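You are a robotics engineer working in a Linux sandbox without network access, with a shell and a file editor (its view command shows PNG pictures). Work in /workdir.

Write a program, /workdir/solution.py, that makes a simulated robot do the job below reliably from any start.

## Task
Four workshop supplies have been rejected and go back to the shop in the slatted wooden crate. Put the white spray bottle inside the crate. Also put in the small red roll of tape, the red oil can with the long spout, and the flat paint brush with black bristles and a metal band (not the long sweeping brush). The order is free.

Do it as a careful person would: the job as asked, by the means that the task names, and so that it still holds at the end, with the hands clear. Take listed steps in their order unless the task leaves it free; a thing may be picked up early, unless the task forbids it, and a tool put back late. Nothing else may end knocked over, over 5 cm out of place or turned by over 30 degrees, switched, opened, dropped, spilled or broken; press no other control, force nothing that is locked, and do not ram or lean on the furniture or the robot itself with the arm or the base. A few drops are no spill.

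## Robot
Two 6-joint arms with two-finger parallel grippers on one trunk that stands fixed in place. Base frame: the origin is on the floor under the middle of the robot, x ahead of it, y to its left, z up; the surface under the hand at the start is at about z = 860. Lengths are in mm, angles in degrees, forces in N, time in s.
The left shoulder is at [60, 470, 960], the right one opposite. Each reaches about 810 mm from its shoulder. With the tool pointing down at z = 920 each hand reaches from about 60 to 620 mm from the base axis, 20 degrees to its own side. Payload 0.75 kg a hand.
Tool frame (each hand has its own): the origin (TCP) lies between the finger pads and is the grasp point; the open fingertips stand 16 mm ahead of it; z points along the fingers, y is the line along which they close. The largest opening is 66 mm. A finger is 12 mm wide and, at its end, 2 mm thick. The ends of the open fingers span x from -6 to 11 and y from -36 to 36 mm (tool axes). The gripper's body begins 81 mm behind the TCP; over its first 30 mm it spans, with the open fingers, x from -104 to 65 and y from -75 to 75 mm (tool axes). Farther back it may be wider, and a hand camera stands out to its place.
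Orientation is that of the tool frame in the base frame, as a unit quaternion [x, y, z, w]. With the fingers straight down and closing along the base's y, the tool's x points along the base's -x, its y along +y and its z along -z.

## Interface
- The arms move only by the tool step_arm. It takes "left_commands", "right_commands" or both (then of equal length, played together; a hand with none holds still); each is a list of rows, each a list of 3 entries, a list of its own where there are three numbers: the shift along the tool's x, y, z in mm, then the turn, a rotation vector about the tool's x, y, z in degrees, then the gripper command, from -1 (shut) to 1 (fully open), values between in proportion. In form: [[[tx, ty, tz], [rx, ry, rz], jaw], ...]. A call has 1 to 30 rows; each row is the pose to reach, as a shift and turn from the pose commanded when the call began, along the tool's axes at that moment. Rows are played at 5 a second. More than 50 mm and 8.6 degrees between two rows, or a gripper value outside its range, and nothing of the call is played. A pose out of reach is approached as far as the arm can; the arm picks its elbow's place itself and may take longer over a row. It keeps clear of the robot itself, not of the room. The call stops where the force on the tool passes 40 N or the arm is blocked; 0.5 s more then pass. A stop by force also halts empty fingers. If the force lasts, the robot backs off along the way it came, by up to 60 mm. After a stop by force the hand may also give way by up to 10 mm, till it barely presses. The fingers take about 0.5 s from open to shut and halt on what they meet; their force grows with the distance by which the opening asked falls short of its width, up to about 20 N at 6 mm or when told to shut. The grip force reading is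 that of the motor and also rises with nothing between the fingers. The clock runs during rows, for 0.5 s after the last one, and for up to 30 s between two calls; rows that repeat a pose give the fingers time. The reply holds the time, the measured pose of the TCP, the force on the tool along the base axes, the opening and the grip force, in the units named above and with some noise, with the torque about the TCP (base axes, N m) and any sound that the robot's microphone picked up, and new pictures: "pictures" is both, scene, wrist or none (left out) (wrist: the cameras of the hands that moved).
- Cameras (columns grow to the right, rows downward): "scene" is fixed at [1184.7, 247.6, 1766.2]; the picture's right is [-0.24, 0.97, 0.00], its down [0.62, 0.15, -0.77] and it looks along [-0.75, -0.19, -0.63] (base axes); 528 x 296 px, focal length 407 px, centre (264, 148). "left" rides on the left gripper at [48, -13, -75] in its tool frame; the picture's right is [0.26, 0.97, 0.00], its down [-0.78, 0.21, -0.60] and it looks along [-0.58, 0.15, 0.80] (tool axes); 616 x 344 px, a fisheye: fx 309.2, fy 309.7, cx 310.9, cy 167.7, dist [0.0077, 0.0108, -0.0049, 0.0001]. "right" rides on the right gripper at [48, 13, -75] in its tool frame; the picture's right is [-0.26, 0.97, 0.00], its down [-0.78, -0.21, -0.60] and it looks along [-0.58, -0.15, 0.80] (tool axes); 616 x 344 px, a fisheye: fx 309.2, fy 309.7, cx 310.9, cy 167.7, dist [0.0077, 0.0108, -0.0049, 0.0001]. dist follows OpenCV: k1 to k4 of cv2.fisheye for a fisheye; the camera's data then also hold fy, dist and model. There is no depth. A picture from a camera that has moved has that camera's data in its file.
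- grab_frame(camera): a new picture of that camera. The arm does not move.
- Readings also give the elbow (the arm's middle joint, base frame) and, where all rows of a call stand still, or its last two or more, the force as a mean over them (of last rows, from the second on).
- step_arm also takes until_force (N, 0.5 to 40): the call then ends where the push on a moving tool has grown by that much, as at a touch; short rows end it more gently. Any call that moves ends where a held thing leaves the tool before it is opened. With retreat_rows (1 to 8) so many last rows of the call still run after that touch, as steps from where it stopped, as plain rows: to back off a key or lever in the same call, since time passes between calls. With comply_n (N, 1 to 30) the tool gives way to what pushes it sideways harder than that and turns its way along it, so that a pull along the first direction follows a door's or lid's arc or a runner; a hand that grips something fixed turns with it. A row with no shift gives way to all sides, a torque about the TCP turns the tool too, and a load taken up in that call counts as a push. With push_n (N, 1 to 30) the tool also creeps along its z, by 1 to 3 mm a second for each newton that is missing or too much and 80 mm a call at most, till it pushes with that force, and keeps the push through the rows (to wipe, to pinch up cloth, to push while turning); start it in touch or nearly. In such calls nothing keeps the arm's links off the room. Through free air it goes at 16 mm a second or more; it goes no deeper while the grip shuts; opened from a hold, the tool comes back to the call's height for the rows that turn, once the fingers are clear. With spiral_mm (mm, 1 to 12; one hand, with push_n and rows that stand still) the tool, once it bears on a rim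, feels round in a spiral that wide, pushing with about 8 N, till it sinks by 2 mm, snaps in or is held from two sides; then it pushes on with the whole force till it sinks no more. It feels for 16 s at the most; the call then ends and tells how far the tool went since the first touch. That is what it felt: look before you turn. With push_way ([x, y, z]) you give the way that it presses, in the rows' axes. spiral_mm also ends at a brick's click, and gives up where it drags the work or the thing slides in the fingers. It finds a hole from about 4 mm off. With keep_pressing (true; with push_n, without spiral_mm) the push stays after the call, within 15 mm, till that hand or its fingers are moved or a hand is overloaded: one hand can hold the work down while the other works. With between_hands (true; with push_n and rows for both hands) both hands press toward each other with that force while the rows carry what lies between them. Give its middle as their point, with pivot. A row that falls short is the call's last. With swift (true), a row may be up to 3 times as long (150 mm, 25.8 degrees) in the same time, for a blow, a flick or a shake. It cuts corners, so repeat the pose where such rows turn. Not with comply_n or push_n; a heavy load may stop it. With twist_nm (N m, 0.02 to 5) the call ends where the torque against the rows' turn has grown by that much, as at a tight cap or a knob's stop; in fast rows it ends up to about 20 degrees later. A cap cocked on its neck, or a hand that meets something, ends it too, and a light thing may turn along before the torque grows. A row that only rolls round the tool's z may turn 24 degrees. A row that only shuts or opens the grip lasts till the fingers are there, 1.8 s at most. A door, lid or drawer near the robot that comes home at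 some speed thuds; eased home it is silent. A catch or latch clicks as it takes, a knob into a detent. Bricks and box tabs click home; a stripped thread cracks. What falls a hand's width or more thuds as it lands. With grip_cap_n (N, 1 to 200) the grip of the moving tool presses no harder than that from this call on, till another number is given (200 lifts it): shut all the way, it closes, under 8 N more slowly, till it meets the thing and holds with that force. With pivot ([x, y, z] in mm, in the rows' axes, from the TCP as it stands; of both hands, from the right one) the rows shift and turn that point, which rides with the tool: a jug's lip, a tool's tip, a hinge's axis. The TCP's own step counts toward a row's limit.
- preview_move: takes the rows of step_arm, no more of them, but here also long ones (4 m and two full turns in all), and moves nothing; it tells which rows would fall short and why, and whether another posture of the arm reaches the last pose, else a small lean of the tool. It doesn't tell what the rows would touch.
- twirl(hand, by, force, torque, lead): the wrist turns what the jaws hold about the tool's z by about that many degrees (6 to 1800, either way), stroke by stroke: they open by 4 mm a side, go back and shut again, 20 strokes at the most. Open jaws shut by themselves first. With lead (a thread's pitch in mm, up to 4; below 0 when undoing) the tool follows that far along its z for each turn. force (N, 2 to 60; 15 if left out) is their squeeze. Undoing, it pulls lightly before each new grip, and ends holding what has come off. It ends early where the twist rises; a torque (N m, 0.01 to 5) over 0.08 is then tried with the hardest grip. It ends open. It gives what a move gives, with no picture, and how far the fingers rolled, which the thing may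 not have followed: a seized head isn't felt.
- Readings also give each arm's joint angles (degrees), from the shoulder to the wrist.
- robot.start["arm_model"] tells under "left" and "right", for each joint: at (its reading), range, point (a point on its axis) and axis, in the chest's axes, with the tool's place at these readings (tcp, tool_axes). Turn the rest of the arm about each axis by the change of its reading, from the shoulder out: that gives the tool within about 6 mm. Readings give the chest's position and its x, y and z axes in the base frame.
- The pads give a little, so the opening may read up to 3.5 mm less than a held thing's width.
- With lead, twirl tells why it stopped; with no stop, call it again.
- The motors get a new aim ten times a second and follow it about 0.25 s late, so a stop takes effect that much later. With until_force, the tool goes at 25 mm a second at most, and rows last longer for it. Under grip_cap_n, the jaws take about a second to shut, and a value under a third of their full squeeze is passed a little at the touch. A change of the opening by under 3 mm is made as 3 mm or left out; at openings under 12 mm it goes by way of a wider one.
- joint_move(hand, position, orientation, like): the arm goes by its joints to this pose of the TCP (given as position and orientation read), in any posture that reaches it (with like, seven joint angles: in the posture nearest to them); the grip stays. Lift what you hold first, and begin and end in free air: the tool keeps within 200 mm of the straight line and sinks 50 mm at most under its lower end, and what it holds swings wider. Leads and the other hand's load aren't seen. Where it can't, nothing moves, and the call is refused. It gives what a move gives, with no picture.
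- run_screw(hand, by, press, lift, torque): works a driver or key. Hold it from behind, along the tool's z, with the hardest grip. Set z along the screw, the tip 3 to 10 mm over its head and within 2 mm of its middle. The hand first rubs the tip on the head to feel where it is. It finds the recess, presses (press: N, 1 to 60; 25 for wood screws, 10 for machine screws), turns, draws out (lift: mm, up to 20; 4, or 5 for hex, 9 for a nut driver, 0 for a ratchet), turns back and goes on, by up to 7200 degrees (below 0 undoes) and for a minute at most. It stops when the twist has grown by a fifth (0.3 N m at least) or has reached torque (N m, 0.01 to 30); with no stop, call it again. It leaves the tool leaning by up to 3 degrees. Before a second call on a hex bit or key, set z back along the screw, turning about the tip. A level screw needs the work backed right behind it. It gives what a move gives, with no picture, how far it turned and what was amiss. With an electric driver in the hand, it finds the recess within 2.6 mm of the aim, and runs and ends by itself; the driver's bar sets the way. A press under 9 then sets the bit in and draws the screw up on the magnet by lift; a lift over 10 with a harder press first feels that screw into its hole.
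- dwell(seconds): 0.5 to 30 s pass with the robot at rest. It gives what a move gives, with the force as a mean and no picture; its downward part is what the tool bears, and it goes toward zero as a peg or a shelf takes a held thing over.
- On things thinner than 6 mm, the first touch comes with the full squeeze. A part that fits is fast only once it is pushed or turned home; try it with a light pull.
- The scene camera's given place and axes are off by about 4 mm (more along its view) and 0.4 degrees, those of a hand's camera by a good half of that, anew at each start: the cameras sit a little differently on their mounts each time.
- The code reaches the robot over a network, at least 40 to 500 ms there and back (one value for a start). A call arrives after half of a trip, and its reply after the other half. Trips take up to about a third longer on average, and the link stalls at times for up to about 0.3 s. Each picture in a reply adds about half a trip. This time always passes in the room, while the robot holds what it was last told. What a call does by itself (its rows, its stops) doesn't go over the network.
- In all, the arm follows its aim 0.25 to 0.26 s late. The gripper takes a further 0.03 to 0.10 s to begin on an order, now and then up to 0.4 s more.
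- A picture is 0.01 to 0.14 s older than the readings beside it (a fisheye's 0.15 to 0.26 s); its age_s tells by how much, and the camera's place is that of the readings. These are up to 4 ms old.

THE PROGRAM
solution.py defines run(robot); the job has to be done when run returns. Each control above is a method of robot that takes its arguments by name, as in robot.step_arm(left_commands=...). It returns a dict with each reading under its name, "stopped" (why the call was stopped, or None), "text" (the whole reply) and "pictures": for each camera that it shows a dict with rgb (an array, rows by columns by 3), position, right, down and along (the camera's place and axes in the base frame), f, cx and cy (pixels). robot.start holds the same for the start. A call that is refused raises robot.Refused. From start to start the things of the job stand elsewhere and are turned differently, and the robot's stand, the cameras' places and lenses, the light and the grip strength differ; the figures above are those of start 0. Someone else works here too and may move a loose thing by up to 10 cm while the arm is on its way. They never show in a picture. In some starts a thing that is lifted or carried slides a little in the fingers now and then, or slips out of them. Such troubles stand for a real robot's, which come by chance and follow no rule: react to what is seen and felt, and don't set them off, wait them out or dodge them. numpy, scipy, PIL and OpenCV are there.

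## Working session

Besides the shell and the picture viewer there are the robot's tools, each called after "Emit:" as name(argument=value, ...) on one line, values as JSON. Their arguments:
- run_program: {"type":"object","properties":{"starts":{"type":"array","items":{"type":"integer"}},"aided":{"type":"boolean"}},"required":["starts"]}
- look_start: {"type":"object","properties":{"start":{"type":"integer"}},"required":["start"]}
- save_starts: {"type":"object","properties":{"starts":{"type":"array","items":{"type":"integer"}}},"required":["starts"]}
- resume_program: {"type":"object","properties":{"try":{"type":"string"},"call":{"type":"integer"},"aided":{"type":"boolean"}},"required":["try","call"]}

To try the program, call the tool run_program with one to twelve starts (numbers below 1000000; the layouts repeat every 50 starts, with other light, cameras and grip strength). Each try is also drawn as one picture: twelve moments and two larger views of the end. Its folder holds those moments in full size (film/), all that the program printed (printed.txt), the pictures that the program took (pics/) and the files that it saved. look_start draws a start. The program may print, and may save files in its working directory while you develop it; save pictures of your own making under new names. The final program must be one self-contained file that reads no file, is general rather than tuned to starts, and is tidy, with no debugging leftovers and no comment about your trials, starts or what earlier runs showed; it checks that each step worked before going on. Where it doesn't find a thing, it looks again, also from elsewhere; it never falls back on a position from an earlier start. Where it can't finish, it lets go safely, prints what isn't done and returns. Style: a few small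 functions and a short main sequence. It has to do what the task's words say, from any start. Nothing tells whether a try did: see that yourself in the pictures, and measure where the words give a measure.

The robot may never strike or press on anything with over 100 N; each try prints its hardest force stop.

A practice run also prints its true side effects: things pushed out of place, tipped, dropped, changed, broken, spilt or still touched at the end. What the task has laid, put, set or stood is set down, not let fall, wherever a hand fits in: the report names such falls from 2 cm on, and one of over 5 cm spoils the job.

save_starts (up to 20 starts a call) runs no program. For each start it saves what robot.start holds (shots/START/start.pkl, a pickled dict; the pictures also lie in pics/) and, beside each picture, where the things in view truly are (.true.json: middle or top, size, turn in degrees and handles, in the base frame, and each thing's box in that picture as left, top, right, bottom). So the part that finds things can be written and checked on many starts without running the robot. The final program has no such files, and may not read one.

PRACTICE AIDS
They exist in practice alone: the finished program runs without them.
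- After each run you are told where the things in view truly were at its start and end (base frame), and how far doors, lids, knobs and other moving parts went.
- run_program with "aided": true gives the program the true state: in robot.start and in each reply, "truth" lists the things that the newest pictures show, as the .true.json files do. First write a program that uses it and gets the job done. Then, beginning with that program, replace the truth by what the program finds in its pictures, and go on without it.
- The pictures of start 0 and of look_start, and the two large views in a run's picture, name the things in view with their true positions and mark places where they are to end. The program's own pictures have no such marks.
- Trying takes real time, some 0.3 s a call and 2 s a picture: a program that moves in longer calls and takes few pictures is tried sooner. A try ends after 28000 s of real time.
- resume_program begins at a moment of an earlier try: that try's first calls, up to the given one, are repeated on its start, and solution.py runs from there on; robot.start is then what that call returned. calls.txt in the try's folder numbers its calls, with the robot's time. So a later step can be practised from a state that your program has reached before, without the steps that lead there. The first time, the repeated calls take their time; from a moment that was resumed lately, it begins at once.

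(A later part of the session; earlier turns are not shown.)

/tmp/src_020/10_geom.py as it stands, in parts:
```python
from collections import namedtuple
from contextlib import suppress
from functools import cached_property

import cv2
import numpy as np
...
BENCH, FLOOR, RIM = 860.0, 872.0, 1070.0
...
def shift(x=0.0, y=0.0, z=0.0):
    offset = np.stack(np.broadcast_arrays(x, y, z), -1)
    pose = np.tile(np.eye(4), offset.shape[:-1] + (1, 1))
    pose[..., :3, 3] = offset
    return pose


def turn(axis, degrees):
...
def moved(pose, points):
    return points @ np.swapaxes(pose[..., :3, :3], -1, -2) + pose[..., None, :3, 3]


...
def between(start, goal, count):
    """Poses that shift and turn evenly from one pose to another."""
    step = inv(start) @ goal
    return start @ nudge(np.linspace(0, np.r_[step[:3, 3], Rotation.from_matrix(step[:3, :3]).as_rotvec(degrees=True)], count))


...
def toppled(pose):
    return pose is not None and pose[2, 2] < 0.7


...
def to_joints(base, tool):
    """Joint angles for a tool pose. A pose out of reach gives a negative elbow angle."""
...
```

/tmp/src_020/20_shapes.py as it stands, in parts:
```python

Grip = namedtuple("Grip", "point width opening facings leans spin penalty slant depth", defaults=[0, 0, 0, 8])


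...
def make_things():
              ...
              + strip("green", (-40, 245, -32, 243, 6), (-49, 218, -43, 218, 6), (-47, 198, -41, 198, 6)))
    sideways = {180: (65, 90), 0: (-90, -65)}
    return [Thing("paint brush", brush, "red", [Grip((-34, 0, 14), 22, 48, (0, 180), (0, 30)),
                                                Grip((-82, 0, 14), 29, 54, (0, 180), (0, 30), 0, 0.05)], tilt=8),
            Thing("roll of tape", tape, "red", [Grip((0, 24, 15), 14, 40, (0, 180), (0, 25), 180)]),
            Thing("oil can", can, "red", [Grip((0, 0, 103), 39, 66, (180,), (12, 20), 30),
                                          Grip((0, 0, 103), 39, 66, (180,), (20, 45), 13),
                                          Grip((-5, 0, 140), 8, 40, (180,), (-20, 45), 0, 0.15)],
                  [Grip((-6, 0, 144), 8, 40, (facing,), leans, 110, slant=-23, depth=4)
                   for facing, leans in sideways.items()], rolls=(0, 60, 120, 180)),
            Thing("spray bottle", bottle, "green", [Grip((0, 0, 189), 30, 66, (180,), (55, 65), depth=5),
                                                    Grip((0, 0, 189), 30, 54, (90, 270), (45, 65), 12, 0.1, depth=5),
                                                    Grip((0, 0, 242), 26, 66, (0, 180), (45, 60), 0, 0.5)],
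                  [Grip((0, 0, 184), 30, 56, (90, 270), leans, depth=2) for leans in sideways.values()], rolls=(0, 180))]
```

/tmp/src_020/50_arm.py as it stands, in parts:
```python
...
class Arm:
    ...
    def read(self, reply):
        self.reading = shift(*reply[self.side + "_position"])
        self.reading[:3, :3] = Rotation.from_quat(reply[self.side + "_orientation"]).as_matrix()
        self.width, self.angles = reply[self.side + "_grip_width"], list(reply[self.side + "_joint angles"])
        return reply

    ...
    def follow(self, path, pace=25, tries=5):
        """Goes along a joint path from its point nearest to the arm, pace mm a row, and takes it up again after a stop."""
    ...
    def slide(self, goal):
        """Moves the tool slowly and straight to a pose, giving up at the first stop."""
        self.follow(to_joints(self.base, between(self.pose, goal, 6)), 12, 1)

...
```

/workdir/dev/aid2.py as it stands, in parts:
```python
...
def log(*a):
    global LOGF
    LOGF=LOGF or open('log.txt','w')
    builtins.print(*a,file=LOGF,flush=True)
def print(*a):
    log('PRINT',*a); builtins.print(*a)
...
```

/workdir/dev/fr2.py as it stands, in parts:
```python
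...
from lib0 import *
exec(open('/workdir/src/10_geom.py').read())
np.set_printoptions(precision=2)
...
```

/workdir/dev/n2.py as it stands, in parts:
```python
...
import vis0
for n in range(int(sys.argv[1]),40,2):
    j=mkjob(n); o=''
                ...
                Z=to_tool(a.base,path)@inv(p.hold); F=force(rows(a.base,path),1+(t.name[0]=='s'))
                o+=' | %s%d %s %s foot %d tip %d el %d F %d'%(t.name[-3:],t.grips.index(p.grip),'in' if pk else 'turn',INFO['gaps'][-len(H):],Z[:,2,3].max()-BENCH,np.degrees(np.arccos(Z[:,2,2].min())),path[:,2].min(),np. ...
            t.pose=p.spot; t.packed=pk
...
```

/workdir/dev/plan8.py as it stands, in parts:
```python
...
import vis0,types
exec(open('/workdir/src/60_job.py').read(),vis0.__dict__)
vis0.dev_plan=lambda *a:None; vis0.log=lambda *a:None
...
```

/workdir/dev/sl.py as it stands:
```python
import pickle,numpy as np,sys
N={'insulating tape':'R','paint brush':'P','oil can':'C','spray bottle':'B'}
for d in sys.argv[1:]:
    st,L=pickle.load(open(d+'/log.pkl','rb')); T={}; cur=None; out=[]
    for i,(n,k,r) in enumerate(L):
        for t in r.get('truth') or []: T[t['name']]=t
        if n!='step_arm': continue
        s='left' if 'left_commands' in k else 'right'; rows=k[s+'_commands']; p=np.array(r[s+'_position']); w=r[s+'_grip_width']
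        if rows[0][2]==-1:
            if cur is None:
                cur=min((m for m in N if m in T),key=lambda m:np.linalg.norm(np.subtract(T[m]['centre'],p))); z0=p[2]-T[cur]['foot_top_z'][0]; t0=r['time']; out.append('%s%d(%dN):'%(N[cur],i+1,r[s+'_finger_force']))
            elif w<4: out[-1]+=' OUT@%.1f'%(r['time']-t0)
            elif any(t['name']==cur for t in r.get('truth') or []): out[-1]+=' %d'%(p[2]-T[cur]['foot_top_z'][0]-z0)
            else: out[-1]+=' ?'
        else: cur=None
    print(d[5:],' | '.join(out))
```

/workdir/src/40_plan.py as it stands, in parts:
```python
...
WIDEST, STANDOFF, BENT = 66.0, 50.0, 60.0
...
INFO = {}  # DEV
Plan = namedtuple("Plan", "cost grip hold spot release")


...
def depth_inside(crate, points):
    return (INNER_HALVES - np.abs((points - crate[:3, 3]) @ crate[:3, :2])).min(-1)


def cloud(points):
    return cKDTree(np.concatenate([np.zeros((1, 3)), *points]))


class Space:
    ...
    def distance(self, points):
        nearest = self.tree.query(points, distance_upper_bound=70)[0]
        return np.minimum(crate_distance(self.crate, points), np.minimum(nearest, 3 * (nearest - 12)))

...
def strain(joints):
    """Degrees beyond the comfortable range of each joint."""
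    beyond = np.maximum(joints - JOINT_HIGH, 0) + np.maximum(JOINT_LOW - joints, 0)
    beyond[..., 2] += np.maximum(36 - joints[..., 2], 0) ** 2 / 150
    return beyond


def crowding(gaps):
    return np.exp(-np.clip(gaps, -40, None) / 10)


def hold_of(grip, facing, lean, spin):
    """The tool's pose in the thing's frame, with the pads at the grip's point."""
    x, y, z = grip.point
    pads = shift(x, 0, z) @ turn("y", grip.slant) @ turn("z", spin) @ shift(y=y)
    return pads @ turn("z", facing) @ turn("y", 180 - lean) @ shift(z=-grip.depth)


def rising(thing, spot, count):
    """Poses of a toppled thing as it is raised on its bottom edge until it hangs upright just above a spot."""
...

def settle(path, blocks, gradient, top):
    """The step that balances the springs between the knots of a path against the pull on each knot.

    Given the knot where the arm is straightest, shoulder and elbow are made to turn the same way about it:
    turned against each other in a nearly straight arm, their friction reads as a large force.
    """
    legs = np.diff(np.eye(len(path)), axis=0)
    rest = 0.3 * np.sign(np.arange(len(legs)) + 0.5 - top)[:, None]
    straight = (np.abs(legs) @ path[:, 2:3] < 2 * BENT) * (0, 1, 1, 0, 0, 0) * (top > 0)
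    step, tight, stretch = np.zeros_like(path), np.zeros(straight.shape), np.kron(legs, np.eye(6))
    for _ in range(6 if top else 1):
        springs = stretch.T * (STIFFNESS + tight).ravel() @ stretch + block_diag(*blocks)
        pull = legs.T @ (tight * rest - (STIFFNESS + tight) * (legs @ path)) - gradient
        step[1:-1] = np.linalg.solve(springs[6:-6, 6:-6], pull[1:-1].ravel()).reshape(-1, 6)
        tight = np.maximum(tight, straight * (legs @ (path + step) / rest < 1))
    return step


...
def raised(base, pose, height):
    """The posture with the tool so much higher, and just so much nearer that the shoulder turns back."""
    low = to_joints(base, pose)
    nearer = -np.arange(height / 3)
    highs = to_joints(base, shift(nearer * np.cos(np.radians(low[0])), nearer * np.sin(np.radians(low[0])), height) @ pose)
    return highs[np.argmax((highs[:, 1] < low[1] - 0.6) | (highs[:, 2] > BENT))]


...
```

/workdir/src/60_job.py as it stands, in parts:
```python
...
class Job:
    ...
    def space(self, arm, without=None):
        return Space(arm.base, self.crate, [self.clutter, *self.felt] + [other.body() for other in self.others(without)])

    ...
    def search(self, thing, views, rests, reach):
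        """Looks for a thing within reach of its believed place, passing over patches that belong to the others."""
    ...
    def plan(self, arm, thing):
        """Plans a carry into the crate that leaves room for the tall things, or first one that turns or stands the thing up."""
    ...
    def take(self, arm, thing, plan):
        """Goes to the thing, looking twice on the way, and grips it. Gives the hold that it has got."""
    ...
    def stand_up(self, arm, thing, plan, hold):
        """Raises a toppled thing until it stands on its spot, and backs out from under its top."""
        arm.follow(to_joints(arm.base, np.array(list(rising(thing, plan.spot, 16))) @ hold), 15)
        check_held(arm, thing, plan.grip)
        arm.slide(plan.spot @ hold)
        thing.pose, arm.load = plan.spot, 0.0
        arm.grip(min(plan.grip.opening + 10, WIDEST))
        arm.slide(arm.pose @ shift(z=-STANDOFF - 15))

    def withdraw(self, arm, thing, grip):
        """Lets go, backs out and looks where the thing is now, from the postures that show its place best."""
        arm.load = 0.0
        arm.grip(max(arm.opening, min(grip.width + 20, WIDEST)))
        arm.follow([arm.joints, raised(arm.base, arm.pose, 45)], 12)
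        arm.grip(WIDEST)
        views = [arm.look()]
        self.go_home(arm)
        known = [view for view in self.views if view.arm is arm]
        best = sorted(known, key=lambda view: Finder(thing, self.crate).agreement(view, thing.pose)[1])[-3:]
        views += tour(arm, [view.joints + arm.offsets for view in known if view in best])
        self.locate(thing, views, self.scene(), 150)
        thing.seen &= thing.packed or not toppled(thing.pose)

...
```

Emit:
run_program(starts=[15,16,18,20,21,23,24,28], aided=true)

```text
start 15: the program ran to its end; ended at 537 s after 286 calls; force stops 0; side effects: none; picture: runs/020_start15/film.png
truly, at the start (base frame, mm): spray bottle middle [311.0, -207.0, 995.0], turned 169.0 degrees; wooden crate middle [470.0, 60.0, 965.0], turned -180.0 degrees; insulating tape middle [348.0, -445.0, 869.0], turned 147.0 degrees; oil can middle [415.0, 334.0, 953.0], turned 1.0 degrees; paint brush middle [302.0, 550.0, 868.0], turned -113.0 degrees; spray bottle trigger middle [347.0, -215.0, 1085.0], turned to -0.0 degrees (shut 0.0, open 20.0); hex bolt middle [482.0, -338.0, 888.0], turned -163.0 degrees; 9/16 inch spanner middle [565.0, 495.0, 864.0], turned -172.0 degrees; hex bolt middle [502.0, -273.0, 866.0], turned -109.0 degrees; pine test block middle [535.0, 700.0, 879.0], turned -177.0 degrees; hex bolt middle [503.0, -221.0, 866.0], turned 83.0 degrees; lag screw middle [618.0, 427.0, 866.0], turned -93.0 degrees; lag screw middle [618.0, 397.0, 866.0], turned -91.0 degrees; hex nut middle [551.0, -244.0, 864.0], turned -134.0 degrees
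truly, at the end (base frame, mm): spray bottle middle [338.0, 60.0, 1007.0], turned -74.0 degrees; wooden crate middle [470.0, 60.0, 965.0], turned -180.0 degrees; insulating tape middle [412.0, -16.0, 881.0], turned 119.0 degrees; oil can middle [554.0, 101.0, 965.0], turned 175.0 degrees; paint brush middle [437.0, 66.0, 880.0], turned -42.0 degrees; spray bottle trigger middle [328.0, 96.0, 1097.0], turned to -0.0 degrees (shut 0.0, open 20.0); hex bolt middle [482.0, -338.0, 888.0], turned -163.0 degrees; 9/16 inch spanner middle [565.0, 495.0, 864.0], turned -172.0 degrees; hex bolt middle [502.0, -273.0, 866.0], turned -109.0 degrees
truly, parts that move: spray bottle trigger turns from 0 (shut) to 20 (open) degrees: -0 at the start, -0 to -0 on the way, -0 at the end; hanger wheel turns from 0 (shut) to 360 (open) degrees: 0 at the start, 0 to 0 on the way, 0 at the end
The paint brush is in the crate.
The roll of tape is in the crate.
The oil can is in the crate.
The spray bottle is in the crate.

start 16: the program ran to its end; ended at 585 s after 272 calls; force stops 1, the hardest at 40 N; side effects: none; picture: runs/020_start16/film.png
truly, at the start (base frame, mm): spray bottle middle [374.0, -335.0, 995.0], turned 68.0 degrees; wooden crate middle [410.0, -7.0, 965.0], turned -2.0 degrees; insulating tape middle [407.0, -533.0, 869.0], turned -132.0 degrees; oil can middle [440.0, 220.0, 953.0], turned -180.0 degrees; paint brush middle [332.0, 412.0, 868.0], turned -95.0 degrees; spray bottle trigger middle [360.0, -369.0, 1085.0], turned to -0.0 degrees (shut 0.0, open 20.0); hex bolt middle [482.0, -438.0, 888.0], turned -163.0 degrees; hex bolt middle [502.0, -373.0, 866.0], turned -109.0 degrees; hex nut middle [538.0, -432.0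, 864.0], turned 180.0 degrees; hex bolt middle [503.0, -321.0, 866.0], turned 83.0 degrees; pine test block middle [535.0, 600.0, 879.0], turned -177.0 degrees; 9/16 inch spanner middle [565.0, 395.0, 864.0], turned -172.0 degrees; hex nut middle [551.0, -344.0, 864.0], turned -134.0 degrees; hex nut middle [568.0, -369.0, 864.0], turned -157.0 degrees; hex bolt middle [502.0, -254.0, 866.0], turned -143.0 degrees; flat washer middle [586.0, -422.0, 861.0], turned -169.0 degrees
truly, at the end (base frame, mm): spray bottle middle [452.0, 4.0, 1007.0], turned 106.0 degrees; wooden crate middle [410.0, -7.0, 965.0], turned -2.0 degrees; insulating tape middle [282.0, -61.0, 881.0], turned -175.0 degrees; oil can middle [389.0, 69.0, 965.0], turned -167.0 degrees; paint brush middle [358.0, -4.0, 880.0], turned -40.0 degrees; hex bolt middle [482.0, -438.0, 888.0], turned -163.0 degrees; hex bolt middle [502.0, -373.0, 866.0], turned -109.0 degrees; pine test block middle [535.0, 600.0, 879.0], turned -177.0 degrees; hex nut middle [538.0, -432.0, 864.0], turned 180.0 degrees; hex bolt middle [503.0, -321.0, 866.0], turned 83.0 degrees; 9/16 inch spanner middle [565.0, 395.0, 864.0], turned -172.0 degrees; hex nut middle [551.0, -344.0, 864.0], turned -134.0 degrees; hex nut middle [568.0, -369.0, 864.0], turned -157.0 degrees; hex bolt middle [502.0, -254.0, 866.0], turned -143.0 degrees; flat washer middle [586.0, -422.0, 861.0], turned -169.0 degrees
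truly, parts that move: spray bottle trigger turns from 0 (shut) to 20 (open) degrees: -0 at the start, -0 to -0 on the way, -0 at the end; hanger wheel turns from 0 (shut) to 360 (open) degrees: 0 at the start, 0 to 0 on the way, 0 at the end
Setback: the paint brush has been moved
Setback: the paint brush is not in the fingers
The paint brush is in the crate.
The roll of tape is in the crate.
The oil can is in the crate.
The spray bottle is in the crate.

start 18: the program ran to its end; ended at 438 s after 213 calls; force stops 0; side effects: none; picture: runs/020_start18/film.png
truly, at the start (base frame, mm): spray bottle middle [336.0, -300.0, 995.0], turned 130.0 degrees; wooden crate middle [462.0, -65.0, 965.0], turned 177.0 degrees; insulating tape middle [366.0, -538.0, 869.0], turned -26.0 degrees; oil can middle [423.0, 168.0, 953.0], turned 166.0 degrees; paint brush middle [332.0, 359.0, 868.0], turned -115.0 degrees; hex bolt middle [482.0, -488.0, 888.0], turned -163.0 degrees; hex bolt middle [502.0, -423.0, 866.0], turned -109.0 degrees; hex bolt middle [503.0, -371.0, 866.0], turned 83.0 degrees; pine test block middle [535.0, 550.0, 879.0], turned -177.0 degrees; hex nut middle [538.0, -482.0, 864.0], turned 180.0 degrees; hex nut middle [551.0, -394.0, 864.0], turned -134.0 degrees; hex nut middle [568.0, -419.0, 864.0], turned -157.0 degrees; flat washer middle [586.0, -472.0, 861.0], turned -169.0 degrees; 9/16 inch spanner middle [565.0, 345.0, 864.0], turned -172.0 degrees; safety goggles middle [320.0, 790.0, 897.0], turned -80.0 degrees; flat washer middle [578.0, -361.0, 861.0], turned -125.0 degrees
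truly, at the end (base frame, mm): spray bottle middle [561.0, -64.0, 1007.0], turned 76.0 degrees; wooden crate middle [462.0, -65.0, 965.0], turned 177.0 degrees; insulating tape middle [492.0, -30.0, 881.0], turned 10.0 degrees; oil can middle [330.0, -88.0, 965.0], turned 74.0 degrees; paint brush middle [404.0, -50.0, 880.0], turned -54.0 degrees; hex bolt middle [482.0, -488.0, 888.0], turned -163.0 degrees; hex bolt middle [502.0, -423.0, 866.0], turned -109.0 degrees; hex bolt middle [503.0, -371.0, 866.0], turned 83.0 degrees; hex nut middle [538.0, -482.0, 864.0], turned 180.0 degrees; pine test block middle [535.0, 550.0, 879.0], turned -177.0 degrees; hex nut middle [551.0, -394.0, 864.0], turned -134.0 degrees; hex nut middle [568.0, -419.0, 864.0], turned -157.0 degrees; safety goggles middle [320.0, 790.0, 897.0], turned -80.0 degrees; flat washer middle [586.0, -472.0, 861.0], turned -169.0 degrees; flat washer middle [578.0, -361.0, 861.0], turned -125.0 degrees
truly, parts that move: spray bottle trigger turns from 0 (shut) to 20 (open) degrees: -0 at the start, -0 to -0 on the way, -0 at the end; hanger wheel turns from 0 (shut) to 360 (open) degrees: 0 at the start, 0 to 0 on the way, 0 at the end
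The paint brush is in the crate.
The roll of tape is in the crate.
The oil can is in the crate.
The spray bottle is in the crate.

start 20: the program ran to its end; ended at 440 s after 214 calls; force stops 0; side effects: none; picture: runs/020_start20/film.png
truly, at the start (base frame, mm): spray bottle middle [383.0, -262.0, 995.0], turned 115.0 degrees; wooden crate middle [351.0, 29.0, 965.0], turned -174.0 degrees; insulating tape middle [275.0, -346.0, 869.0], turned 78.0 degrees; oil can middle [413.0, 301.0, 953.0], turned 164.0 degrees; paint brush middle [322.0, 458.0, 868.0], turned -12.0 degrees; hex bolt middle [482.0, -388.0, 888.0], turned -163.0 degrees; hex nut middle [538.0, -382.0, 864.0], turned 180.0 degrees; 9/16 inch spanner middle [565.0, 445.0, 864.0], turned -172.0 degrees; pine test block middle [535.0, 650.0, 879.0], turned -177.0 degrees; flat washer middle [586.0, -372.0, 861.0], turned -169.0 degrees; lag screw middle [618.0, 377.0, 866.0], turned -93.0 degrees; flat washer middle [614.0, -347.0, 861.0], turned -158.0 degrees; flat washer middle [629.0, -388.0, 861.0], turned -180.0 degrees
truly, at the end (base frame, mm): spray bottle middle [295.0, 55.0, 1007.0], turned 159.0 degrees; wooden crate middle [351.0, 29.0, 965.0], turned -175.0 degrees; insulating tape middle [240.0, -30.0, 881.0], turned -125.0 degrees; oil can middle [396.0, -41.0, 965.0], turned 166.0 degrees; paint brush middle [444.0, 39.0, 880.0], turned -59.0 degrees; hex bolt middle [482.0, -388.0, 888.0], turned -163.0 degrees; hex nut middle [538.0, -382.0, 864.0], turned 180.0 degrees; 9/16 inch spanner middle [565.0, 445.0, 864.0], turned -172.0 degrees; pine test block middle [535.0, 650.0, 879.0], turned -177.0 degrees
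truly, parts that move: spray bottle trigger turns from 0 (shut) to 20 (open) degrees: -0 at the start, -0 to -0 on the way, -0 at the end; hanger wheel turns from 0 (shut) to 360 (open) degrees: 0 at the start, 0 to 0 on the way, 0 at the end
The paint brush is in the crate.
The roll of tape is in the crate.
The oil can is in the crate.
The spray bottle is in the crate.

start 21: the program ran to its end; ended at 520 s after 252 calls; force stops 0; side effects: none; picture: runs/020_start21/film.png
truly, at the start (base frame, mm): spray bottle middle [348.0, -166.0, 995.0], turned -50.0 degrees; wooden crate middle [470.0, 60.0, 965.0], turned -180.0 degrees; insulating tape middle [306.0, -311.0, 869.0], turned -28.0 degrees; oil can middle [321.0, 287.0, 953.0], turned -14.0 degrees; paint brush middle [383.0, 498.0, 868.0], turned 98.0 degrees; spray bottle trigger middle [325.0, -138.0, 1085.0], turned to -0.0 degrees (shut 0.0, open 20.0); hex bolt middle [482.0, -338.0, 888.0], turned -163.0 degrees; 9/16 inch spanner middle [565.0, 495.0, 864.0], turned -172.0 degrees; hex nut middle [538.0, -332.0, 864.0], turned 180.0 degrees; hex bolt middle [502.0, -273.0, 866.0], turned -109.0 degrees; hex bolt middle [503.0, -221.0, 866.0], turned 83.0 degrees; pine test block middle [535.0, 700.0, 879.0], turned -177.0 degrees; flat washer middle [586.0, -322.0, 861.0], turned -169.0 degrees; lag screw middle [618.0, 427.0, 866.0], turned -93.0 degrees; lag screw middle [618.0, 397.0, 866.0], turned -91.0 degrees
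truly, at the end (base frame, mm): spray bottle middle [345.0, 55.0, 1007.0], turned -65.0 degrees; wooden crate middle [470.0, 60.0, 965.0], turned -180.0 degrees; insulating tape middle [416.0, -18.0, 881.0], turned -58.0 degrees; oil can middle [539.0, 121.0, 965.0], turned -169.0 degrees; paint brush middle [439.0, 64.0, 880.0], turned -43.0 degrees; hex bolt middle [482.0, -338.0, 888.0], turned -163.0 degrees; spray bottle trigger middle [329.0, 88.0, 1097.0], turned to -0.0 degrees (shut 0.0, open 20.0); 9/16 inch spanner middle [565.0, 495.0, 864.0], turned -172.0 degrees; hex nut middle [538.0, -332.0, 864.0], turned 180.0 degrees; hex bolt middle [502.0, -273.0, 866.0], turned -109.0 degrees
truly, parts that move: spray bottle trigger turns from 0 (shut) to 20 (open) degrees: -0 at the start, -0 to -0 on the way, -0 at the end; hanger wheel turns from 0 (shut) to 360 (open) degrees: 0 at the start, 0 to 0 on the way, 0 at the end
The paint brush is in the crate.
The roll of tape is in the crate.
The oil can is in the crate.
The spray bottle is in the crate.

start 23: the program ran to its end; ended at 840 s after 420 calls; force stops 0; side effects: none; picture: runs/020_start23/film.png
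truly, at the start (base frame, mm): spray bottle middle [413.0, -187.0, 995.0], turned 98.0 degrees; wooden crate middle [470.0, 60.0, 965.0], turned -180.0 degrees; insulating tape middle [332.0, -375.0, 869.0], turned 147.0 degrees; oil can middle [415.0, 316.0, 953.0], turned -27.0 degrees; paint brush middle [321.0, 513.0, 868.0], turned -40.0 degrees; 9/16 inch spanner middle [565.0, 495.0, 864.0], turned -172.0 degrees; pine test block middle [535.0, 700.0, 879.0], turned -177.0 degrees; hex bolt middle [503.0, -221.0, 866.0], turned 83.0 degrees; lag screw middle [618.0, 427.0, 866.0], turned -93.0 degrees; lag screw middle [618.0, 397.0, 866.0], turned -91.0 degrees
truly, at the end (base frame, mm): spray bottle middle [420.0, 109.0, 1007.0], turned 179.0 degrees; wooden crate middle [470.0, 60.0, 965.0], turned 180.0 degrees; insulating tape middle [383.0, -1.0, 881.0], turned 152.0 degrees; oil can middle [606.0, 49.0, 965.0], turned 119.0 degrees; paint brush middle [442.0, 44.0, 880.0], turned -20.0 degrees; 9/16 inch spanner middle [565.0, 495.0, 864.0], turned -172.0 degrees; hex nut middle [538.0, -332.0, 864.0], turned 180.0 degrees
truly, parts that move: spray bottle trigger turns from 0 (shut) to 20 (open) degrees: -0 at the start, -0 to -0 on the way, -0 at the end; hanger wheel turns from 0 (shut) to 360 (open) degrees: 0 at the start, 0 to 0 on the way, 0 at the end
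Setback: the oil can is not in the fingers
Setback: the oil can is not in the fingers
The paint brush is in the crate.
The roll of tape is in the crate.
The oil can is in the crate.
The spray bottle is in the crate.

start 24: the program ran to its end; ended at 488 s after 238 calls; force stops 0; side effects: none; picture: runs/020_start24/film.png
truly, at the start (base frame, mm): spray bottle middle [292.0, -264.0, 995.0], turned 5.0 degrees; wooden crate middle [384.0, -12.0, 965.0], turned 3.0 degrees; insulating tape middle [413.0, -494.0, 869.0], turned 102.0 degrees; oil can middle [400.0, 218.0, 953.0], turned -179.0 degrees; paint brush middle [317.0, 439.0, 868.0], turned -58.0 degrees; spray bottle trigger middle [255.0, -268.0, 1085.0], turned to -0.0 degrees (shut 0.0, open 20.0); hex bolt middle [482.0, -438.0, 888.0], turned -163.0 degrees; hex bolt middle [502.0, -373.0, 866.0], turned -109.0 degrees; hex nut middle [538.0, -432.0, 864.0], turned 180.0 degrees; pine test block middle [535.0, 600.0, 879.0], turned -177.0 degrees; 9/16 inch spanner middle [565.0, 395.0, 864.0], turned -172.0 degrees; hex nut middle [551.0, -344.0, 864.0], turned -134.0 degrees; hex nut middle [568.0, -369.0, 864.0], turned -157.0 degrees; flat washer middle [586.0, -422.0, 861.0], turned -169.0 degrees; flat washer middle [578.0, -311.0, 861.0], turned -125.0 degrees; flat washer middle [614.0, -397.0, 861.0], turned -158.0 degrees
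truly, at the end (base frame, mm): spray bottle middle [500.0, 38.0, 1007.0], turned -51.0 degrees; wooden crate middle [384.0, -12.0, 965.0], turned 3.0 degrees; insulating tape middle [275.0, -69.0, 881.0], turned 31.0 degrees; oil can middle [410.0, -65.0, 965.0], turned 144.0 degrees; paint brush middle [328.0, 43.0, 880.0], turned 22.0 degrees; hex bolt middle [482.0, -438.0, 888.0], turned -163.0 degrees; hex bolt middle [502.0, -373.0, 866.0], turned -109.0 degrees; hex nut middle [538.0, -432.0, 864.0], turned 180.0 degrees; pine test block middle [535.0, 600.0, 879.0], turned -177.0 degrees; 9/16 inch spanner middle [565.0, 395.0, 864.0], turned -172.0 degrees; hex nut middle [551.0, -344.0, 864.0], turned -134.0 degrees; hex nut middle [568.0, -369.0, 864.0], turned -157.0 degrees; flat washer middle [586.0, -422.0, 861.0], turned -169.0 degrees; spray bottle trigger middle [477.0, 67.0, 1097.0], turned to -0.0 degrees (shut 0.0, open 20.0)
truly, parts that move: spray bottle trigger turns from 0 (shut) to 20 (open) degrees: -0 at the start, -0 to -0 on the way, -0 at the end; hanger wheel turns from 0 (shut) to 360 (open) degrees: 0 at the start, 0 to 0 on the way, 0 at the end
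Setback: the roll of tape has been moved
The paint brush is in the crate.
The roll of tape is in the crate.
The oil can is in the crate.
The spray bottle is in the crate.

start 28: the program ran to its end; ended at 584 s after 306 calls; force stops 0; side effects: none; picture: runs/020_start28/film.png
truly, at the start (base frame, mm): spray bottle middle [319.0, -242.0, 995.0], turned -106.0 degrees; wooden crate middle [363.0, 47.0, 965.0], turned 0.0 degrees; insulating tape middle [362.0, -435.0, 869.0], turned -80.0 degrees; oil can middle [440.0, 270.0, 953.0], turned -180.0 degrees; paint brush middle [378.0, 469.0, 868.0], turned 76.0 degrees; spray bottle trigger middle [329.0, -206.0, 1085.0], turned to -0.0 degrees (shut 0.0, open 20.0); hex bolt middle [482.0, -388.0, 888.0], turned -163.0 degrees; hex bolt middle [502.0, -323.0, 866.0], turned -109.0 degrees; hex nut middle [538.0, -382.0, 864.0], turned 180.0 degrees; 9/16 inch spanner middle [565.0, 445.0, 864.0], turned -172.0 degrees; hex bolt middle [503.0, -271.0, 866.0], turned 83.0 degrees; pine test block middle [535.0, 650.0, 879.0], turned -177.0 degrees; flat washer middle [586.0, -372.0, 861.0], turned -169.0 degrees; hex bolt middle [502.0, -204.0, 866.0], turned -143.0 degrees; lag screw middle [618.0, 377.0, 866.0], turned -93.0 degrees; flat washer middle [614.0, -347.0, 861.0], turned -158.0 degrees
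truly, at the end (base frame, mm): spray bottle middle [309.0, 95.0, 1007.0], turned -102.0 degrees; wooden crate middle [363.0, 47.0, 965.0], turned 0.0 degrees; insulating tape middle [238.0, -6.0, 881.0], turned -120.0 degrees; oil can middle [396.0, -18.0, 965.0], turned 170.0 degrees; paint brush middle [448.0, 44.0, 880.0], turned -61.0 degrees; spray bottle trigger middle [316.0, 131.0, 1097.0], turned to -0.0 degrees (shut 0.0, open 20.0); hex bolt middle [482.0, -388.0, 888.0], turned -163.0 degrees; hex bolt middle [502.0, -323.0, 866.0], turned -109.0 degrees; hex nut middle [538.0, -382.0, 864.0], turned 180.0 degrees; 9/16 inch spanner middle [565.0, 445.0, 864.0], turned -172.0 degrees; pine test block middle [535.0, 650.0, 879.0], turned -177.0 degrees; hex bolt middle [503.0, -271.0, 866.0], turned 83.0 degrees
truly, parts that move: spray bottle trigger turns from 0 (shut) to 20 (open) degrees: -0 at the start, -0 to -0 on the way, -0 at the end; hanger wheel turns from 0 (shut) to 360 (open) degrees: 0 at the start, 0 to 0 on the way, 0 at the end
Setback: the paint brush has been moved
The paint brush is in the crate.
The roll of tape is in the crate.
The oil can is in the crate.
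The spray bottle is in the crate.
```

```bash
cd /workdir; python dev/sl.py runs/020* | cut -c1-260; cat > dev/nm.py <<'E'
import sys,re,numpy as np
for d in sys.argv[1:]:
    L=open(d+'/log.txt').read().split('\n'); o=[]; plan=None; last=None; tilt={}
    S=[l.split()[2] for l in L if l.startswith('S ')]
    for i,l in enumerate(L):
        if l.startswith('P plan'):
            g=[float(x) for x in re.search(r'gaps \[(.*?)\]',l)[1].split()]; m=re.search(r'(\w+) (\d) cost (\S+)',l); o.append('| %s%s g%d'%(m[1][:2],m[2],min(g[:-1]))); name=m[1]
        if l.startswith('F watch'): last=l
        if l.startswith('M at'):
            e=re.search(r'err \[(.*?)\] (\S+)',last)
            if e and name in ('brush','tape'): o.append('e%d'%np.hypot(*map(float,e[1].split())))
        if l.startswith('gaps') and L[i+1].startswith('   #'):
            g=[int(x) for x in re.search(r'\[(.*?)\]',l)[1].split(',')]
            if max(g)<10: o.append('route%d'%max(g))
        if l.startswith('T ') and ('can' in l or 'bottle' in l):
            m=re.search(r'\] \S+ (\S+) \[',l)
            if float(m[1])>10: o.append('tilt'+m[1])
        if l.startswith('F locate') and ' d [' in l and int(re.search(r'seen (\d+)',l)[1])<2: o.append('UNSEEN')
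        if 'stopped' in l and l.startswith('   #'): o.append('STOP' if 'force' in l else 'LOST')
    print(d[5:],'S',S,' '.join(o))
E
python dev/nm.py runs/019* runs/020*
```

```text
020_start15 P83(32N): 0 12 10 17 11 | R118(32N): 0 6 19 6 6 | C154(33N): 6 6 6 1 2 0 | B191(33N): 1 -2 -1 -6 -7 -9
020_start16 P109(22N): 0 OUT@7.0 | P141(0N): 0 0 5 14 8 6 | R177(21N): 0 0 17 4 3 | C212(22N): 0 1 9 9 16 15 | B248(22N): 20 11 9 10 10
020_start18 P83(31N): -1 -4 13 16 16 | R118(32N): 0 8 9 7 5 | C153(32N): 0 -2 -4 2 0 | B188(32N): 0 2 7 4 5
020_start20 P83(21N): 0 1 6 10 6 | R119(22N): 0 0 12 -1 -1 | C154(21N): 1 0 2 3 1 | B189(22N): 0 0 -1 -3 -3
020_start21 P83(29N): 10 7 5 20 1 | R118(30N): 5 16 29 14 14 | C154(29N): 3 5 5 4 | C190(29N): 0 -4 4 13 14 13 | B227(30N): 1 9 14 6 3
020_start23 P83(32N): 0 3 10 6 6 | R118(33N): 0 7 17 2 2 | C154(33N): 50 | C186(32N): 1 3 0 1 0 | C221(32N): 2 OUT@8.1 | C323(33N): 92 88 89 | C359(33N): 3 0 -2 1 2 | B394(32N): 1 0 11 15 16
020_start24 P83(33N): 0 0 7 -1 -2 | R144(33N): 0 3 11 0 -1 | C179(32N): 0 2 13 17 18 | B214(32N): 1 10 13 11 11
020_start28 P108(32N): 0 0 2 7 6 | R143(33N): 0 1 20 1 1 | C178(32N): 1 2 7 1 1 | B213(32N): 0 4 4 3
019_start12 S ['3.54', '2.54'] | br0 g23 e5 | ta0 g15 e3 | ca2 g13 LOST | ca2 g13 | ca1 g27 | bo1 g16 route-34
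019_start13 S ['3.4', '2.74', '3.27', '2.34'] | br0 g22 e3 | ta0 g19 e0 | ca0 g-5 STOP | ca2 g17 route-9 | ca1 g27 LOST | ca1 g25 | bo2 g21 UNSEEN
019_start35 S ['2.42', '3.01'] | br0 g18 e7 STOP | ta0 g20 | ta0 g22 e1 | ca0 g57 | ca1 g26 | bo2 g33
019_start4 S ['3.29', '3.44', '2.73', '3.15'] | br0 g11 e2 | ta0 g16 | ta0 g16 e0 | ca2 g5 tilt16 route8 UNSEEN | bo0 g25
020_start15 S ['3.38', '2.65', '3.66', '2.41'] | br0 g31 e4 | ta0 g7 e1 route9 | ca1 g22 | bo0 g21 UNSEEN
020_start16 S ['3.37', '3.07'] | br0 g26 | br0 g26 e5 route1 LOST | br0 g26 e5 STOP | ta0 g25 e0 | ca2 g15 | bo1 g29 route-35
020_start18 S ['3.33', '3.04'] | br0 g18 e4 | ta0 g19 e1 | ca1 g14 | bo1 g37 route-41
020_start20 S ['3.16', '2.43'] | br0 g22 e6 | ta0 g30 e2 | ca1 g38 | bo1 g51 route-35
020_start21 S ['3.81', '2.93'] | br0 g28 e1 | ta0 g8 e1 route8 route8 | ca2 g17 | ca1 g29 | bo0 g25
020_start23 S ['3.43', '2.35', '3.78', '2.27'] | br0 g28 e1 | ta0 g17 e2 | ca0 g18 LOST | ca0 g34 | ca0 g15 LOST tilt91 | ca3 g36 tilt91 tilt30 | ca1 g18 | bo1 g34 route-33
020_start24 S ['3.24', '2.92'] | br0 g24 e5 | ta0 g32 | ta0 g22 e4 | ca1 g20 | bo1 g34 route-36
020_start28 S ['3.47', '2.47', '3.07', '2.23'] | br0 g24 | br0 g24 e2 | ta0 g21 e2 | ca0 g17 | bo0 g39 UNSEEN
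```

```bash
cd /workdir && grep -A12 '^M leg' runs/020_start18/log.txt | tail -14 | sed -e 's/  */ /g' -e 's/\.0\b//g; s/step_arm //' | cut -c1-120; grep '^T oil' runs/019_start4/log.txt | cut -c1-80; sed -n '/^def plan_with/,/^def options/p' src/40_plan.py
```

```text
T spray bottle [578, -72, 1007] 109 2 [871, 1143]
M leg [-0.6 4.7 5.3] [37. 63.9]
 #195 right 3 t 404.3 p [ 574.7 -64.7 1070.5] f [-4.3 -4.9 -1.8] w 49.7 0.1 
T spray bottle [582, -71, 1007] 113 0 [872, 1142]
 #196 right 6 t 406.1 p [ 575.3 -65.6 1102.2] f [ -3.5 -3.7 -15.9] w 49.7 0 
T spray bottle [589, -63, 1008] 106 4 [870, 1147]
 #197 right 3 t 407.5 p [ 574.2 -64.8 1112.6] f [ 3.7 4.7 -6.8] w 65.3 0.1 
T spray bottle [593, -62, 1009] 104 6 [869, 1149]
 #199 grab_frame {'camera': 'right'}
gaps [-41, -41, -41] [54.6, 54.6, 54.6]
 #200 right 20 t 414.8 p [ 527.6 -140.3 1222.2] f [15.8 15.3 9.1] w 65.6 0 
T spray bottle [561, -64, 1007] 76 0 [872, 1142]
 #201 right 20 t 419.5 p [ 321. -461.8 1204.5] f [11.7 0.8 11.2] w 65.6 0.2 
 #202 right 1 t 420.3 p [ 302.8 -470.2 1206.8] f [11.4 0.7 11.5] w 65.6 0 
T oil can [328.0, 156.0, 953.0] 174.0 0 [860.0, 1046.0]
T oil can [329.0, 152.0, 996.0] 174.0 0 [903.0, 1089.0]
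T oil can [381.0, 146.0, 1211.0] 158.0 4 [1112.0, 1311.0]
T oil can [305.0, 41.0, 1257.0] 119.0 16 [1142.0, 1372.0]
T oil can [451.0, -28.0, 996.0] 152.0 2 [901.0, 1091.0]
T oil can [454.0, -14.0, 982.0] 154.0 1 [887.0, 1076.0]
T oil can [459.0, -20.0, 965.0] 154.0 0 [872.0, 1058.0]
def plan_with(grip, thing, space, kept, source, then):
    """The hold and the spot that leave the most room at both ends of a carry.

    Without a source only the crate's end counts. Given the next hold, the spot is on the bench, to take hold anew.
    """
    def unpack(v):
        facing, lean, spin, x, y, yaw, drop, tilt = v
        facing = np.take(grip.facings, facing.astype(int))
        if then is None:
            spot = space.crate @ shift(150 * x, 100 * y, FLOOR - BENCH) @ turn("z", 130 * yaw - spin - facing)
        else:
            x, y = (160 * x, 160 * y) if toppled(source) else (50 * x - 50, 60 * y)
            spot = shift(source[0, 3] + x, source[1, 3] + y, BENCH) @ turn("z", 180 * yaw)
        fall = np.maximum(drop, -moved(turn("y", tilt), thing.points)[..., 2].min(-1))
        return hold_of(grip, facing, lean, spin), spot, spot @ shift(z=fall) @ turn("y", tilt)

    def terms(v):
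        hold, spot, release = unpack(v)
        hands = [(release @ hold, grip.width + 20), (shift(z=50) @ release @ hold, WIDEST)]
        for pose in ([] if source is None else [source @ hold]) + ([] if then is None else [spot @ then]):
            hands += [(pose, grip.opening), (pose @ shift(z=-STANDOFF), WIDEST)]
        way = np.array(list(rising(thing, spot, 11)) if toppled(source) else [spot])
        jumps, way = np.abs(np.diff(to_joints(space.base, way @ hold), axis=0)), way[2:-1:2]
        hands += [(pose @ hold, grip.width) for pose in way]
        joints = np.array([to_joints(space.base, pose) for pose, _ in hands])
        gaps = [space.gaps(angles, opening).min(1) for angles, (_, opening) in zip(joints, hands)]
        passed = [release, shift(z=55) @ release, shift(z=110) @ release, *way]
        laid = np.concatenate([moved(spot, thing.points)] + [moved(pose, thing.points[i % 3::3]) for i, pose in enumerate(passed)], 1)
        inside = depth_inside(space.crate, laid).min(1) * (1 if then is None else -1)
        gaps.append(np.minimum(space.distance(laid).min(1), inside))
        gaps.append(2 * np.maximum(kept.query(laid, distance_upper_bound=40)[0].min(1) - 12, 0))
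        aloft = sum(strain(to_joints(space.base, shift(z=210) @ pose)).sum(1) for pose, _ in hands[::2])
        strained = strain(joints).sum((0, 2)) + np.maximum(jumps - 24, 0).sum((0, 2)) + 0.02 * aloft * thing.tall
        return np.array(gaps), strained, np.abs(joints[::2, :, 5]).sum(0), (release - spot)[:, 2, 3]

    def cost(v):
        gaps, strained, roll, fall = terms(v)
        return (crowding(gaps).sum(0) + 0.2 * np.maximum(3 - gaps[:-1], 0).sum(0) + 0.2 * strained + 0.01 * fall + 0.0001 * roll
                + thing.tall * 0.0003 * np.abs(v[2]) + toppled(source) * 0.1 * np.hypot(v[3], v[4]) + grip.penalty)

    bounds = [(0, len(grip.facings) - 0.01), grip.leans, (-grip.spin, grip.spin), (-1, 1), (-1, 1), (-1, 1),
              (0, 0 if thing.tall else 14), (-thing.tilt, thing.tilt)]
    best = differential_evolution(cost, bounds, vectorized=True, updating="deferred", popsize=16, maxiter=60,
                                  recombination=0.95, polish=False, seed=0)
    INFO[best.fun] = best.x, [a[..., 0] for a in terms(best.x[:, None])]  # DEV
    return Plan(best.fun, grip, *unpack(best.x))


def options(thing, space, kept=(), source=None, then=None):
```

```bash
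cd /workdir && python - <<'E'
p='src/40_plan.py'; s=open(p).read()
a=s.index('def plan_with'); b=s.index('def settle')
s=s[:a]+'''def squeeze(gaps):
    """The cost of a list of gaps at the ends of a carry, where a touch is worse than on the way."""
    INFO["seen"] = INFO.get("seen", [])[-1:] + [np.array(gaps)[:, 0]]  # DEV
    return sum(crowding(gap) + 0.2 * np.maximum(3 - gap, 0) for gap in gaps)


class Carry:
    """The choices in carrying a thing by one grip: the hold, and the spot that leaves the kept room free.

    Without a source only the crate's end counts. Given the next hold, the spot is on the bench, to take hold anew.
    """

    def __init__(self, thing, grip, space, kept, source, then):
        self.thing, self.grip, self.space, self.kept, self.source, self.then = thing, grip, space, cloud(kept), source, then

    def poses(self, choice):
        """The hold, the thing's pose at rest and its pose as it is let go."""
        facing, lean, spin, x, y, yaw, drop, tilt = choice
        facing = np.take(self.grip.facings, facing.astype(int))
        if self.then is None:
            spot = self.space.crate @ shift(150 * x, 100 * y, FLOOR - BENCH) @ turn("z", 130 * yaw - spin - facing)
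        else:
            x, y = (160 * x, 160 * y) if toppled(self.source) else (50 * x - 50, 60 * y)
            spot = shift(self.source[0, 3] + x, self.source[1, 3] + y, BENCH) @ turn("z", 180 * yaw)
        fall = np.maximum(drop, -moved(turn("y", tilt), self.thing.points)[..., 2].min(-1))
        return hold_of(self.grip, facing, lean, spin), spot, spot @ shift(z=fall) @ turn("y", tilt)

    def hand_cost(self, hold, spot, release, way):
        stands = [release @ hold] + [pose @ held for pose, held in ((self.source, hold), (spot, self.then))
                                     if pose is not None and held is not None]
        clear = [shift(z=STANDOFF) @ stands[0]] + [pose @ shift(z=-STANDOFF) for pose in stands[not self.grip.hooked:]]
        hands = [(pose, self.grip.opening) for pose in stands] + [(pose, WIDEST) for pose in clear]
        hands += [(pose @ hold, self.grip.width) for pose in way[2:-1:2]]
        joints = to_joints(self.space.base, np.array([pose for pose, _ in hands]))
        gaps = [self.space.gaps(angles, opening).min(1) for angles, (_, opening) in zip(joints, hands)]
        jumps = np.maximum(np.abs(np.diff(to_joints(self.space.base, way @ hold), axis=0)) - 24, 0)
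        aloft = strain(to_joints(self.space.base, shift(z=210) @ np.array(stands))) * 0.02 * self.thing.tall
        INFO["strain"] = np.r_[strain(joints), jumps, aloft].sum((0, 2))[0]  # DEV
        return squeeze(gaps) + 0.2 * np.r_[strain(joints), jumps, aloft].sum((0, 2)) + 1e-4 * np.abs(joints[:len(stands), :, 5]).sum(0)

    def thing_cost(self, spot, release, way):
        passed = [release, shift(z=55) @ release, shift(z=110) @ release, *way[2:-1:2]]
        points = [moved(spot, self.thing.points)] + [moved(pose, self.thing.points[i % 3::3]) for i, pose in enumerate(passed)]
        points = np.concatenate(points, 1)
        inside = depth_inside(self.space.crate, points).min(1) * (1 if self.then is None else -1)
        spare = 2 * np.maximum(self.kept.query(points, distance_upper_bound=40)[0].min(1) - 12, 0)
        INFO["spare"] = spare[0]  # DEV
        return squeeze([np.minimum(self.space.distance(points).min(1), inside)]) + crowding(spare) + 0.01 * (release - spot)[:, 2, 3]

    def cost(self, choice):
        hold, spot, release = self.poses(choice)
        way = np.array(list(rising(self.thing, spot, 11)) if toppled(self.source) else [spot])
        liking = self.thing.tall * 3e-4 * np.abs(choice[2]) + toppled(self.source) * 0.1 * np.hypot(choice[3], choice[4])
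        return self.hand_cost(hold, spot, release, way) + self.thing_cost(spot, release, way) + liking + self.grip.penalty

    def best(self):
        grip, thing = self.grip, self.thing
        bounds = [(0, len(grip.facings) - 0.01), grip.leans, (-grip.spin, grip.spin), (-1, 1), (-1, 1), (-1, 1),
                  (0, 0 if thing.tall else 14), (-thing.tilt, thing.tilt)]
        found = differential_evolution(self.cost, bounds, vectorized=True, updating="deferred", popsize=16, maxiter=60,
                                       recombination=0.95, polish=False, seed=0)
        self.cost(found.x[:, None])  # DEV
        INFO[found.fun] = found.x, (np.r_[INFO["seen"][0], INFO["seen"][1], INFO["spare"]], INFO["strain"], 0, 0)  # DEV
        return Plan(found.fun, grip, *self.poses(found.x))


def options(thing, space, kept=(), source=None, then=None):
    """A plan for each way to grip the thing, the best first."""
    grips = thing.side_grips if toppled(source) else thing.grips
    return sorted((Carry(thing, grip, space, kept, source, then).best() for grip in grips), key=lambda plan: plan.cost)


'''+s[b:]
open(p,'w').write(s)

p='src/20_shapes.py'; s=open(p).read()
s=s.replace('''Grip = namedtuple("Grip", "point width opening facings leans spin penalty slant depth", defaults=[0, 0, 0, 8])
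''','''class Grip(NamedTuple):
    """A way to grip a thing. Hooked fingers lie under a part of it, so they have to leave as they came."""

    point: tuple
    width: float
    opening: float
    facings: tuple
    leans: tuple
    spin: float = 0
    penalty: float = 0
    slant: float = 0
    depth: float = 8
    hooked: bool = False
''')
s=s.replace("slant=-23, depth=4)","slant=-23, depth=4, hooked=True)").replace("depth=5)","depth=5, hooked=True)").replace("depth=2)","depth=2, hooked=True)")
open(p,'w').write(s)
p='src/10_geom.py'; s=open(p).read()
s=s.replace("from collections import namedtuple\n","").replace("from functools import cached_property\n","from functools import cached_property\nfrom typing import NamedTuple\n")
open(p,'w').write(s)
p='src/40_plan.py'; s=open(p).read()
s=s.replace('''Plan = namedtuple("Plan", "cost grip hold spot release")
''','''

class Plan(NamedTuple):
    cost: float
    grip: Grip
    hold: np.ndarray
    spot: np.ndarray
    release: np.ndarray
''')
open(p,'w').write(s)
p='src/60_job.py'; s=open(p).read()
s=s.replace('''        """Raises a toppled thing until it stands on its spot, and backs out from under its top."""''','''        """Raises a toppled thing until it stands on its spot."""''')
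s=s.replace('''        arm.slide(arm.pose @ shift(z=-STANDOFF - 15))
''','')
s=s.replace('''        arm.grip(max(arm.opening, min(grip.width + 20, WIDEST)))
        arm.follow([arm.joints, raised(arm.base, arm.pose, 45)], 12)
''','''        arm.grip(max(arm.opening, grip.opening))
        away = to_joints(arm.base, between(arm.pose, arm.pose @ shift(z=-STANDOFF - 10), 6))
        arm.follow(away if grip.hooked and not strain(away).max() > 12 else [arm.joints, raised(arm.base, arm.pose, 45)], 12)
''')
open(p,'w').write(s)
E
dev/mk.sh; cd dev; sed -i 's/range(int(sys.argv\[1\]),40,2)/map(int,sys.argv[1:])/' n2.py; sed -i "s/o+=' | %s%d %s %s foot/o+=' | %s%d %.1f g%d %s %s foot/; s/t.grips.index(p.grip),'in'/t.grips.index(p.grip),p.cost,INFO[p.cost][1][0][:-1].min(),'in'/" n2.py; (OMP_NUM_THREADS=1 timeout 570 python n2.py 0 4 8 10 12 14 16 18 22 24 > /tmp/a.txt 2>&1 & OMP_NUM_THREADS=1 timeout 570 python n2.py 3 13 15 25 29 33 34 35 37 38 > /tmp/b.txt 2>&1; wait); cat /tmp/a.txt /tmp/b.txt | sort -n
```

```text
                                                ~~~~~~~~~~~^^^^^^^^^^^^^^^
                                                ~~~~~~~~~~~^^^^^^^^^^^^^^^
                ^^^^^^^^^^^
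                ^^^^^^^^^^^
      ~~~~~~~^^^^^^^^^^^^^
      ~~~~~~~^^^^^^^^^^^^^
    Z=to_tool(a.base,path)@inv(p.hold); F=force(rows(a.base,path),1+(t.name[0]=='s'))
    Z=to_tool(a.base,path)@inv(p.hold); F=force(rows(a.base,path),1+(t.name[0]=='s'))
    a = asarray(a)
    a = asarray(a)
    transpose = a.transpose
    transpose = a.transpose
    waist, shoulder, elbow, twist, bend, roll = np.moveaxis(joints, -1, 0)
    waist, shoulder, elbow, twist, bend, roll = np.moveaxis(joints, -1, 0)
  File "/workdir/dev/n2.py", line 11, in <module>
  File "/workdir/dev/n2.py", line 11, in <module>
  File "/workdir/src/10_geom.py", line 72, in to_tool
  File "/workdir/src/10_geom.py", line 72, in to_tool
AttributeError: 'tuple' object has no attribute 'transpose'
AttributeError: 'tuple' object has no attribute 'transpose'
During handling of the above exception, another exception occurred:
During handling of the above exception, another exception occurred:
Traceback (most recent call last):
Traceback (most recent call last):
Traceback (most recent call last):
Traceback (most recent call last):
ValueError: setting an array element with a sequence. The requested array has an inhomogeneous shape after 1 dimensions. The detected shape was (2,) + inhomogeneous part.
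ValueError: setting an array element with a sequence. The requested array has an inhomogeneous shape after 1 dimensions. The detected shape was (2,) + inhomogeneous part.
```

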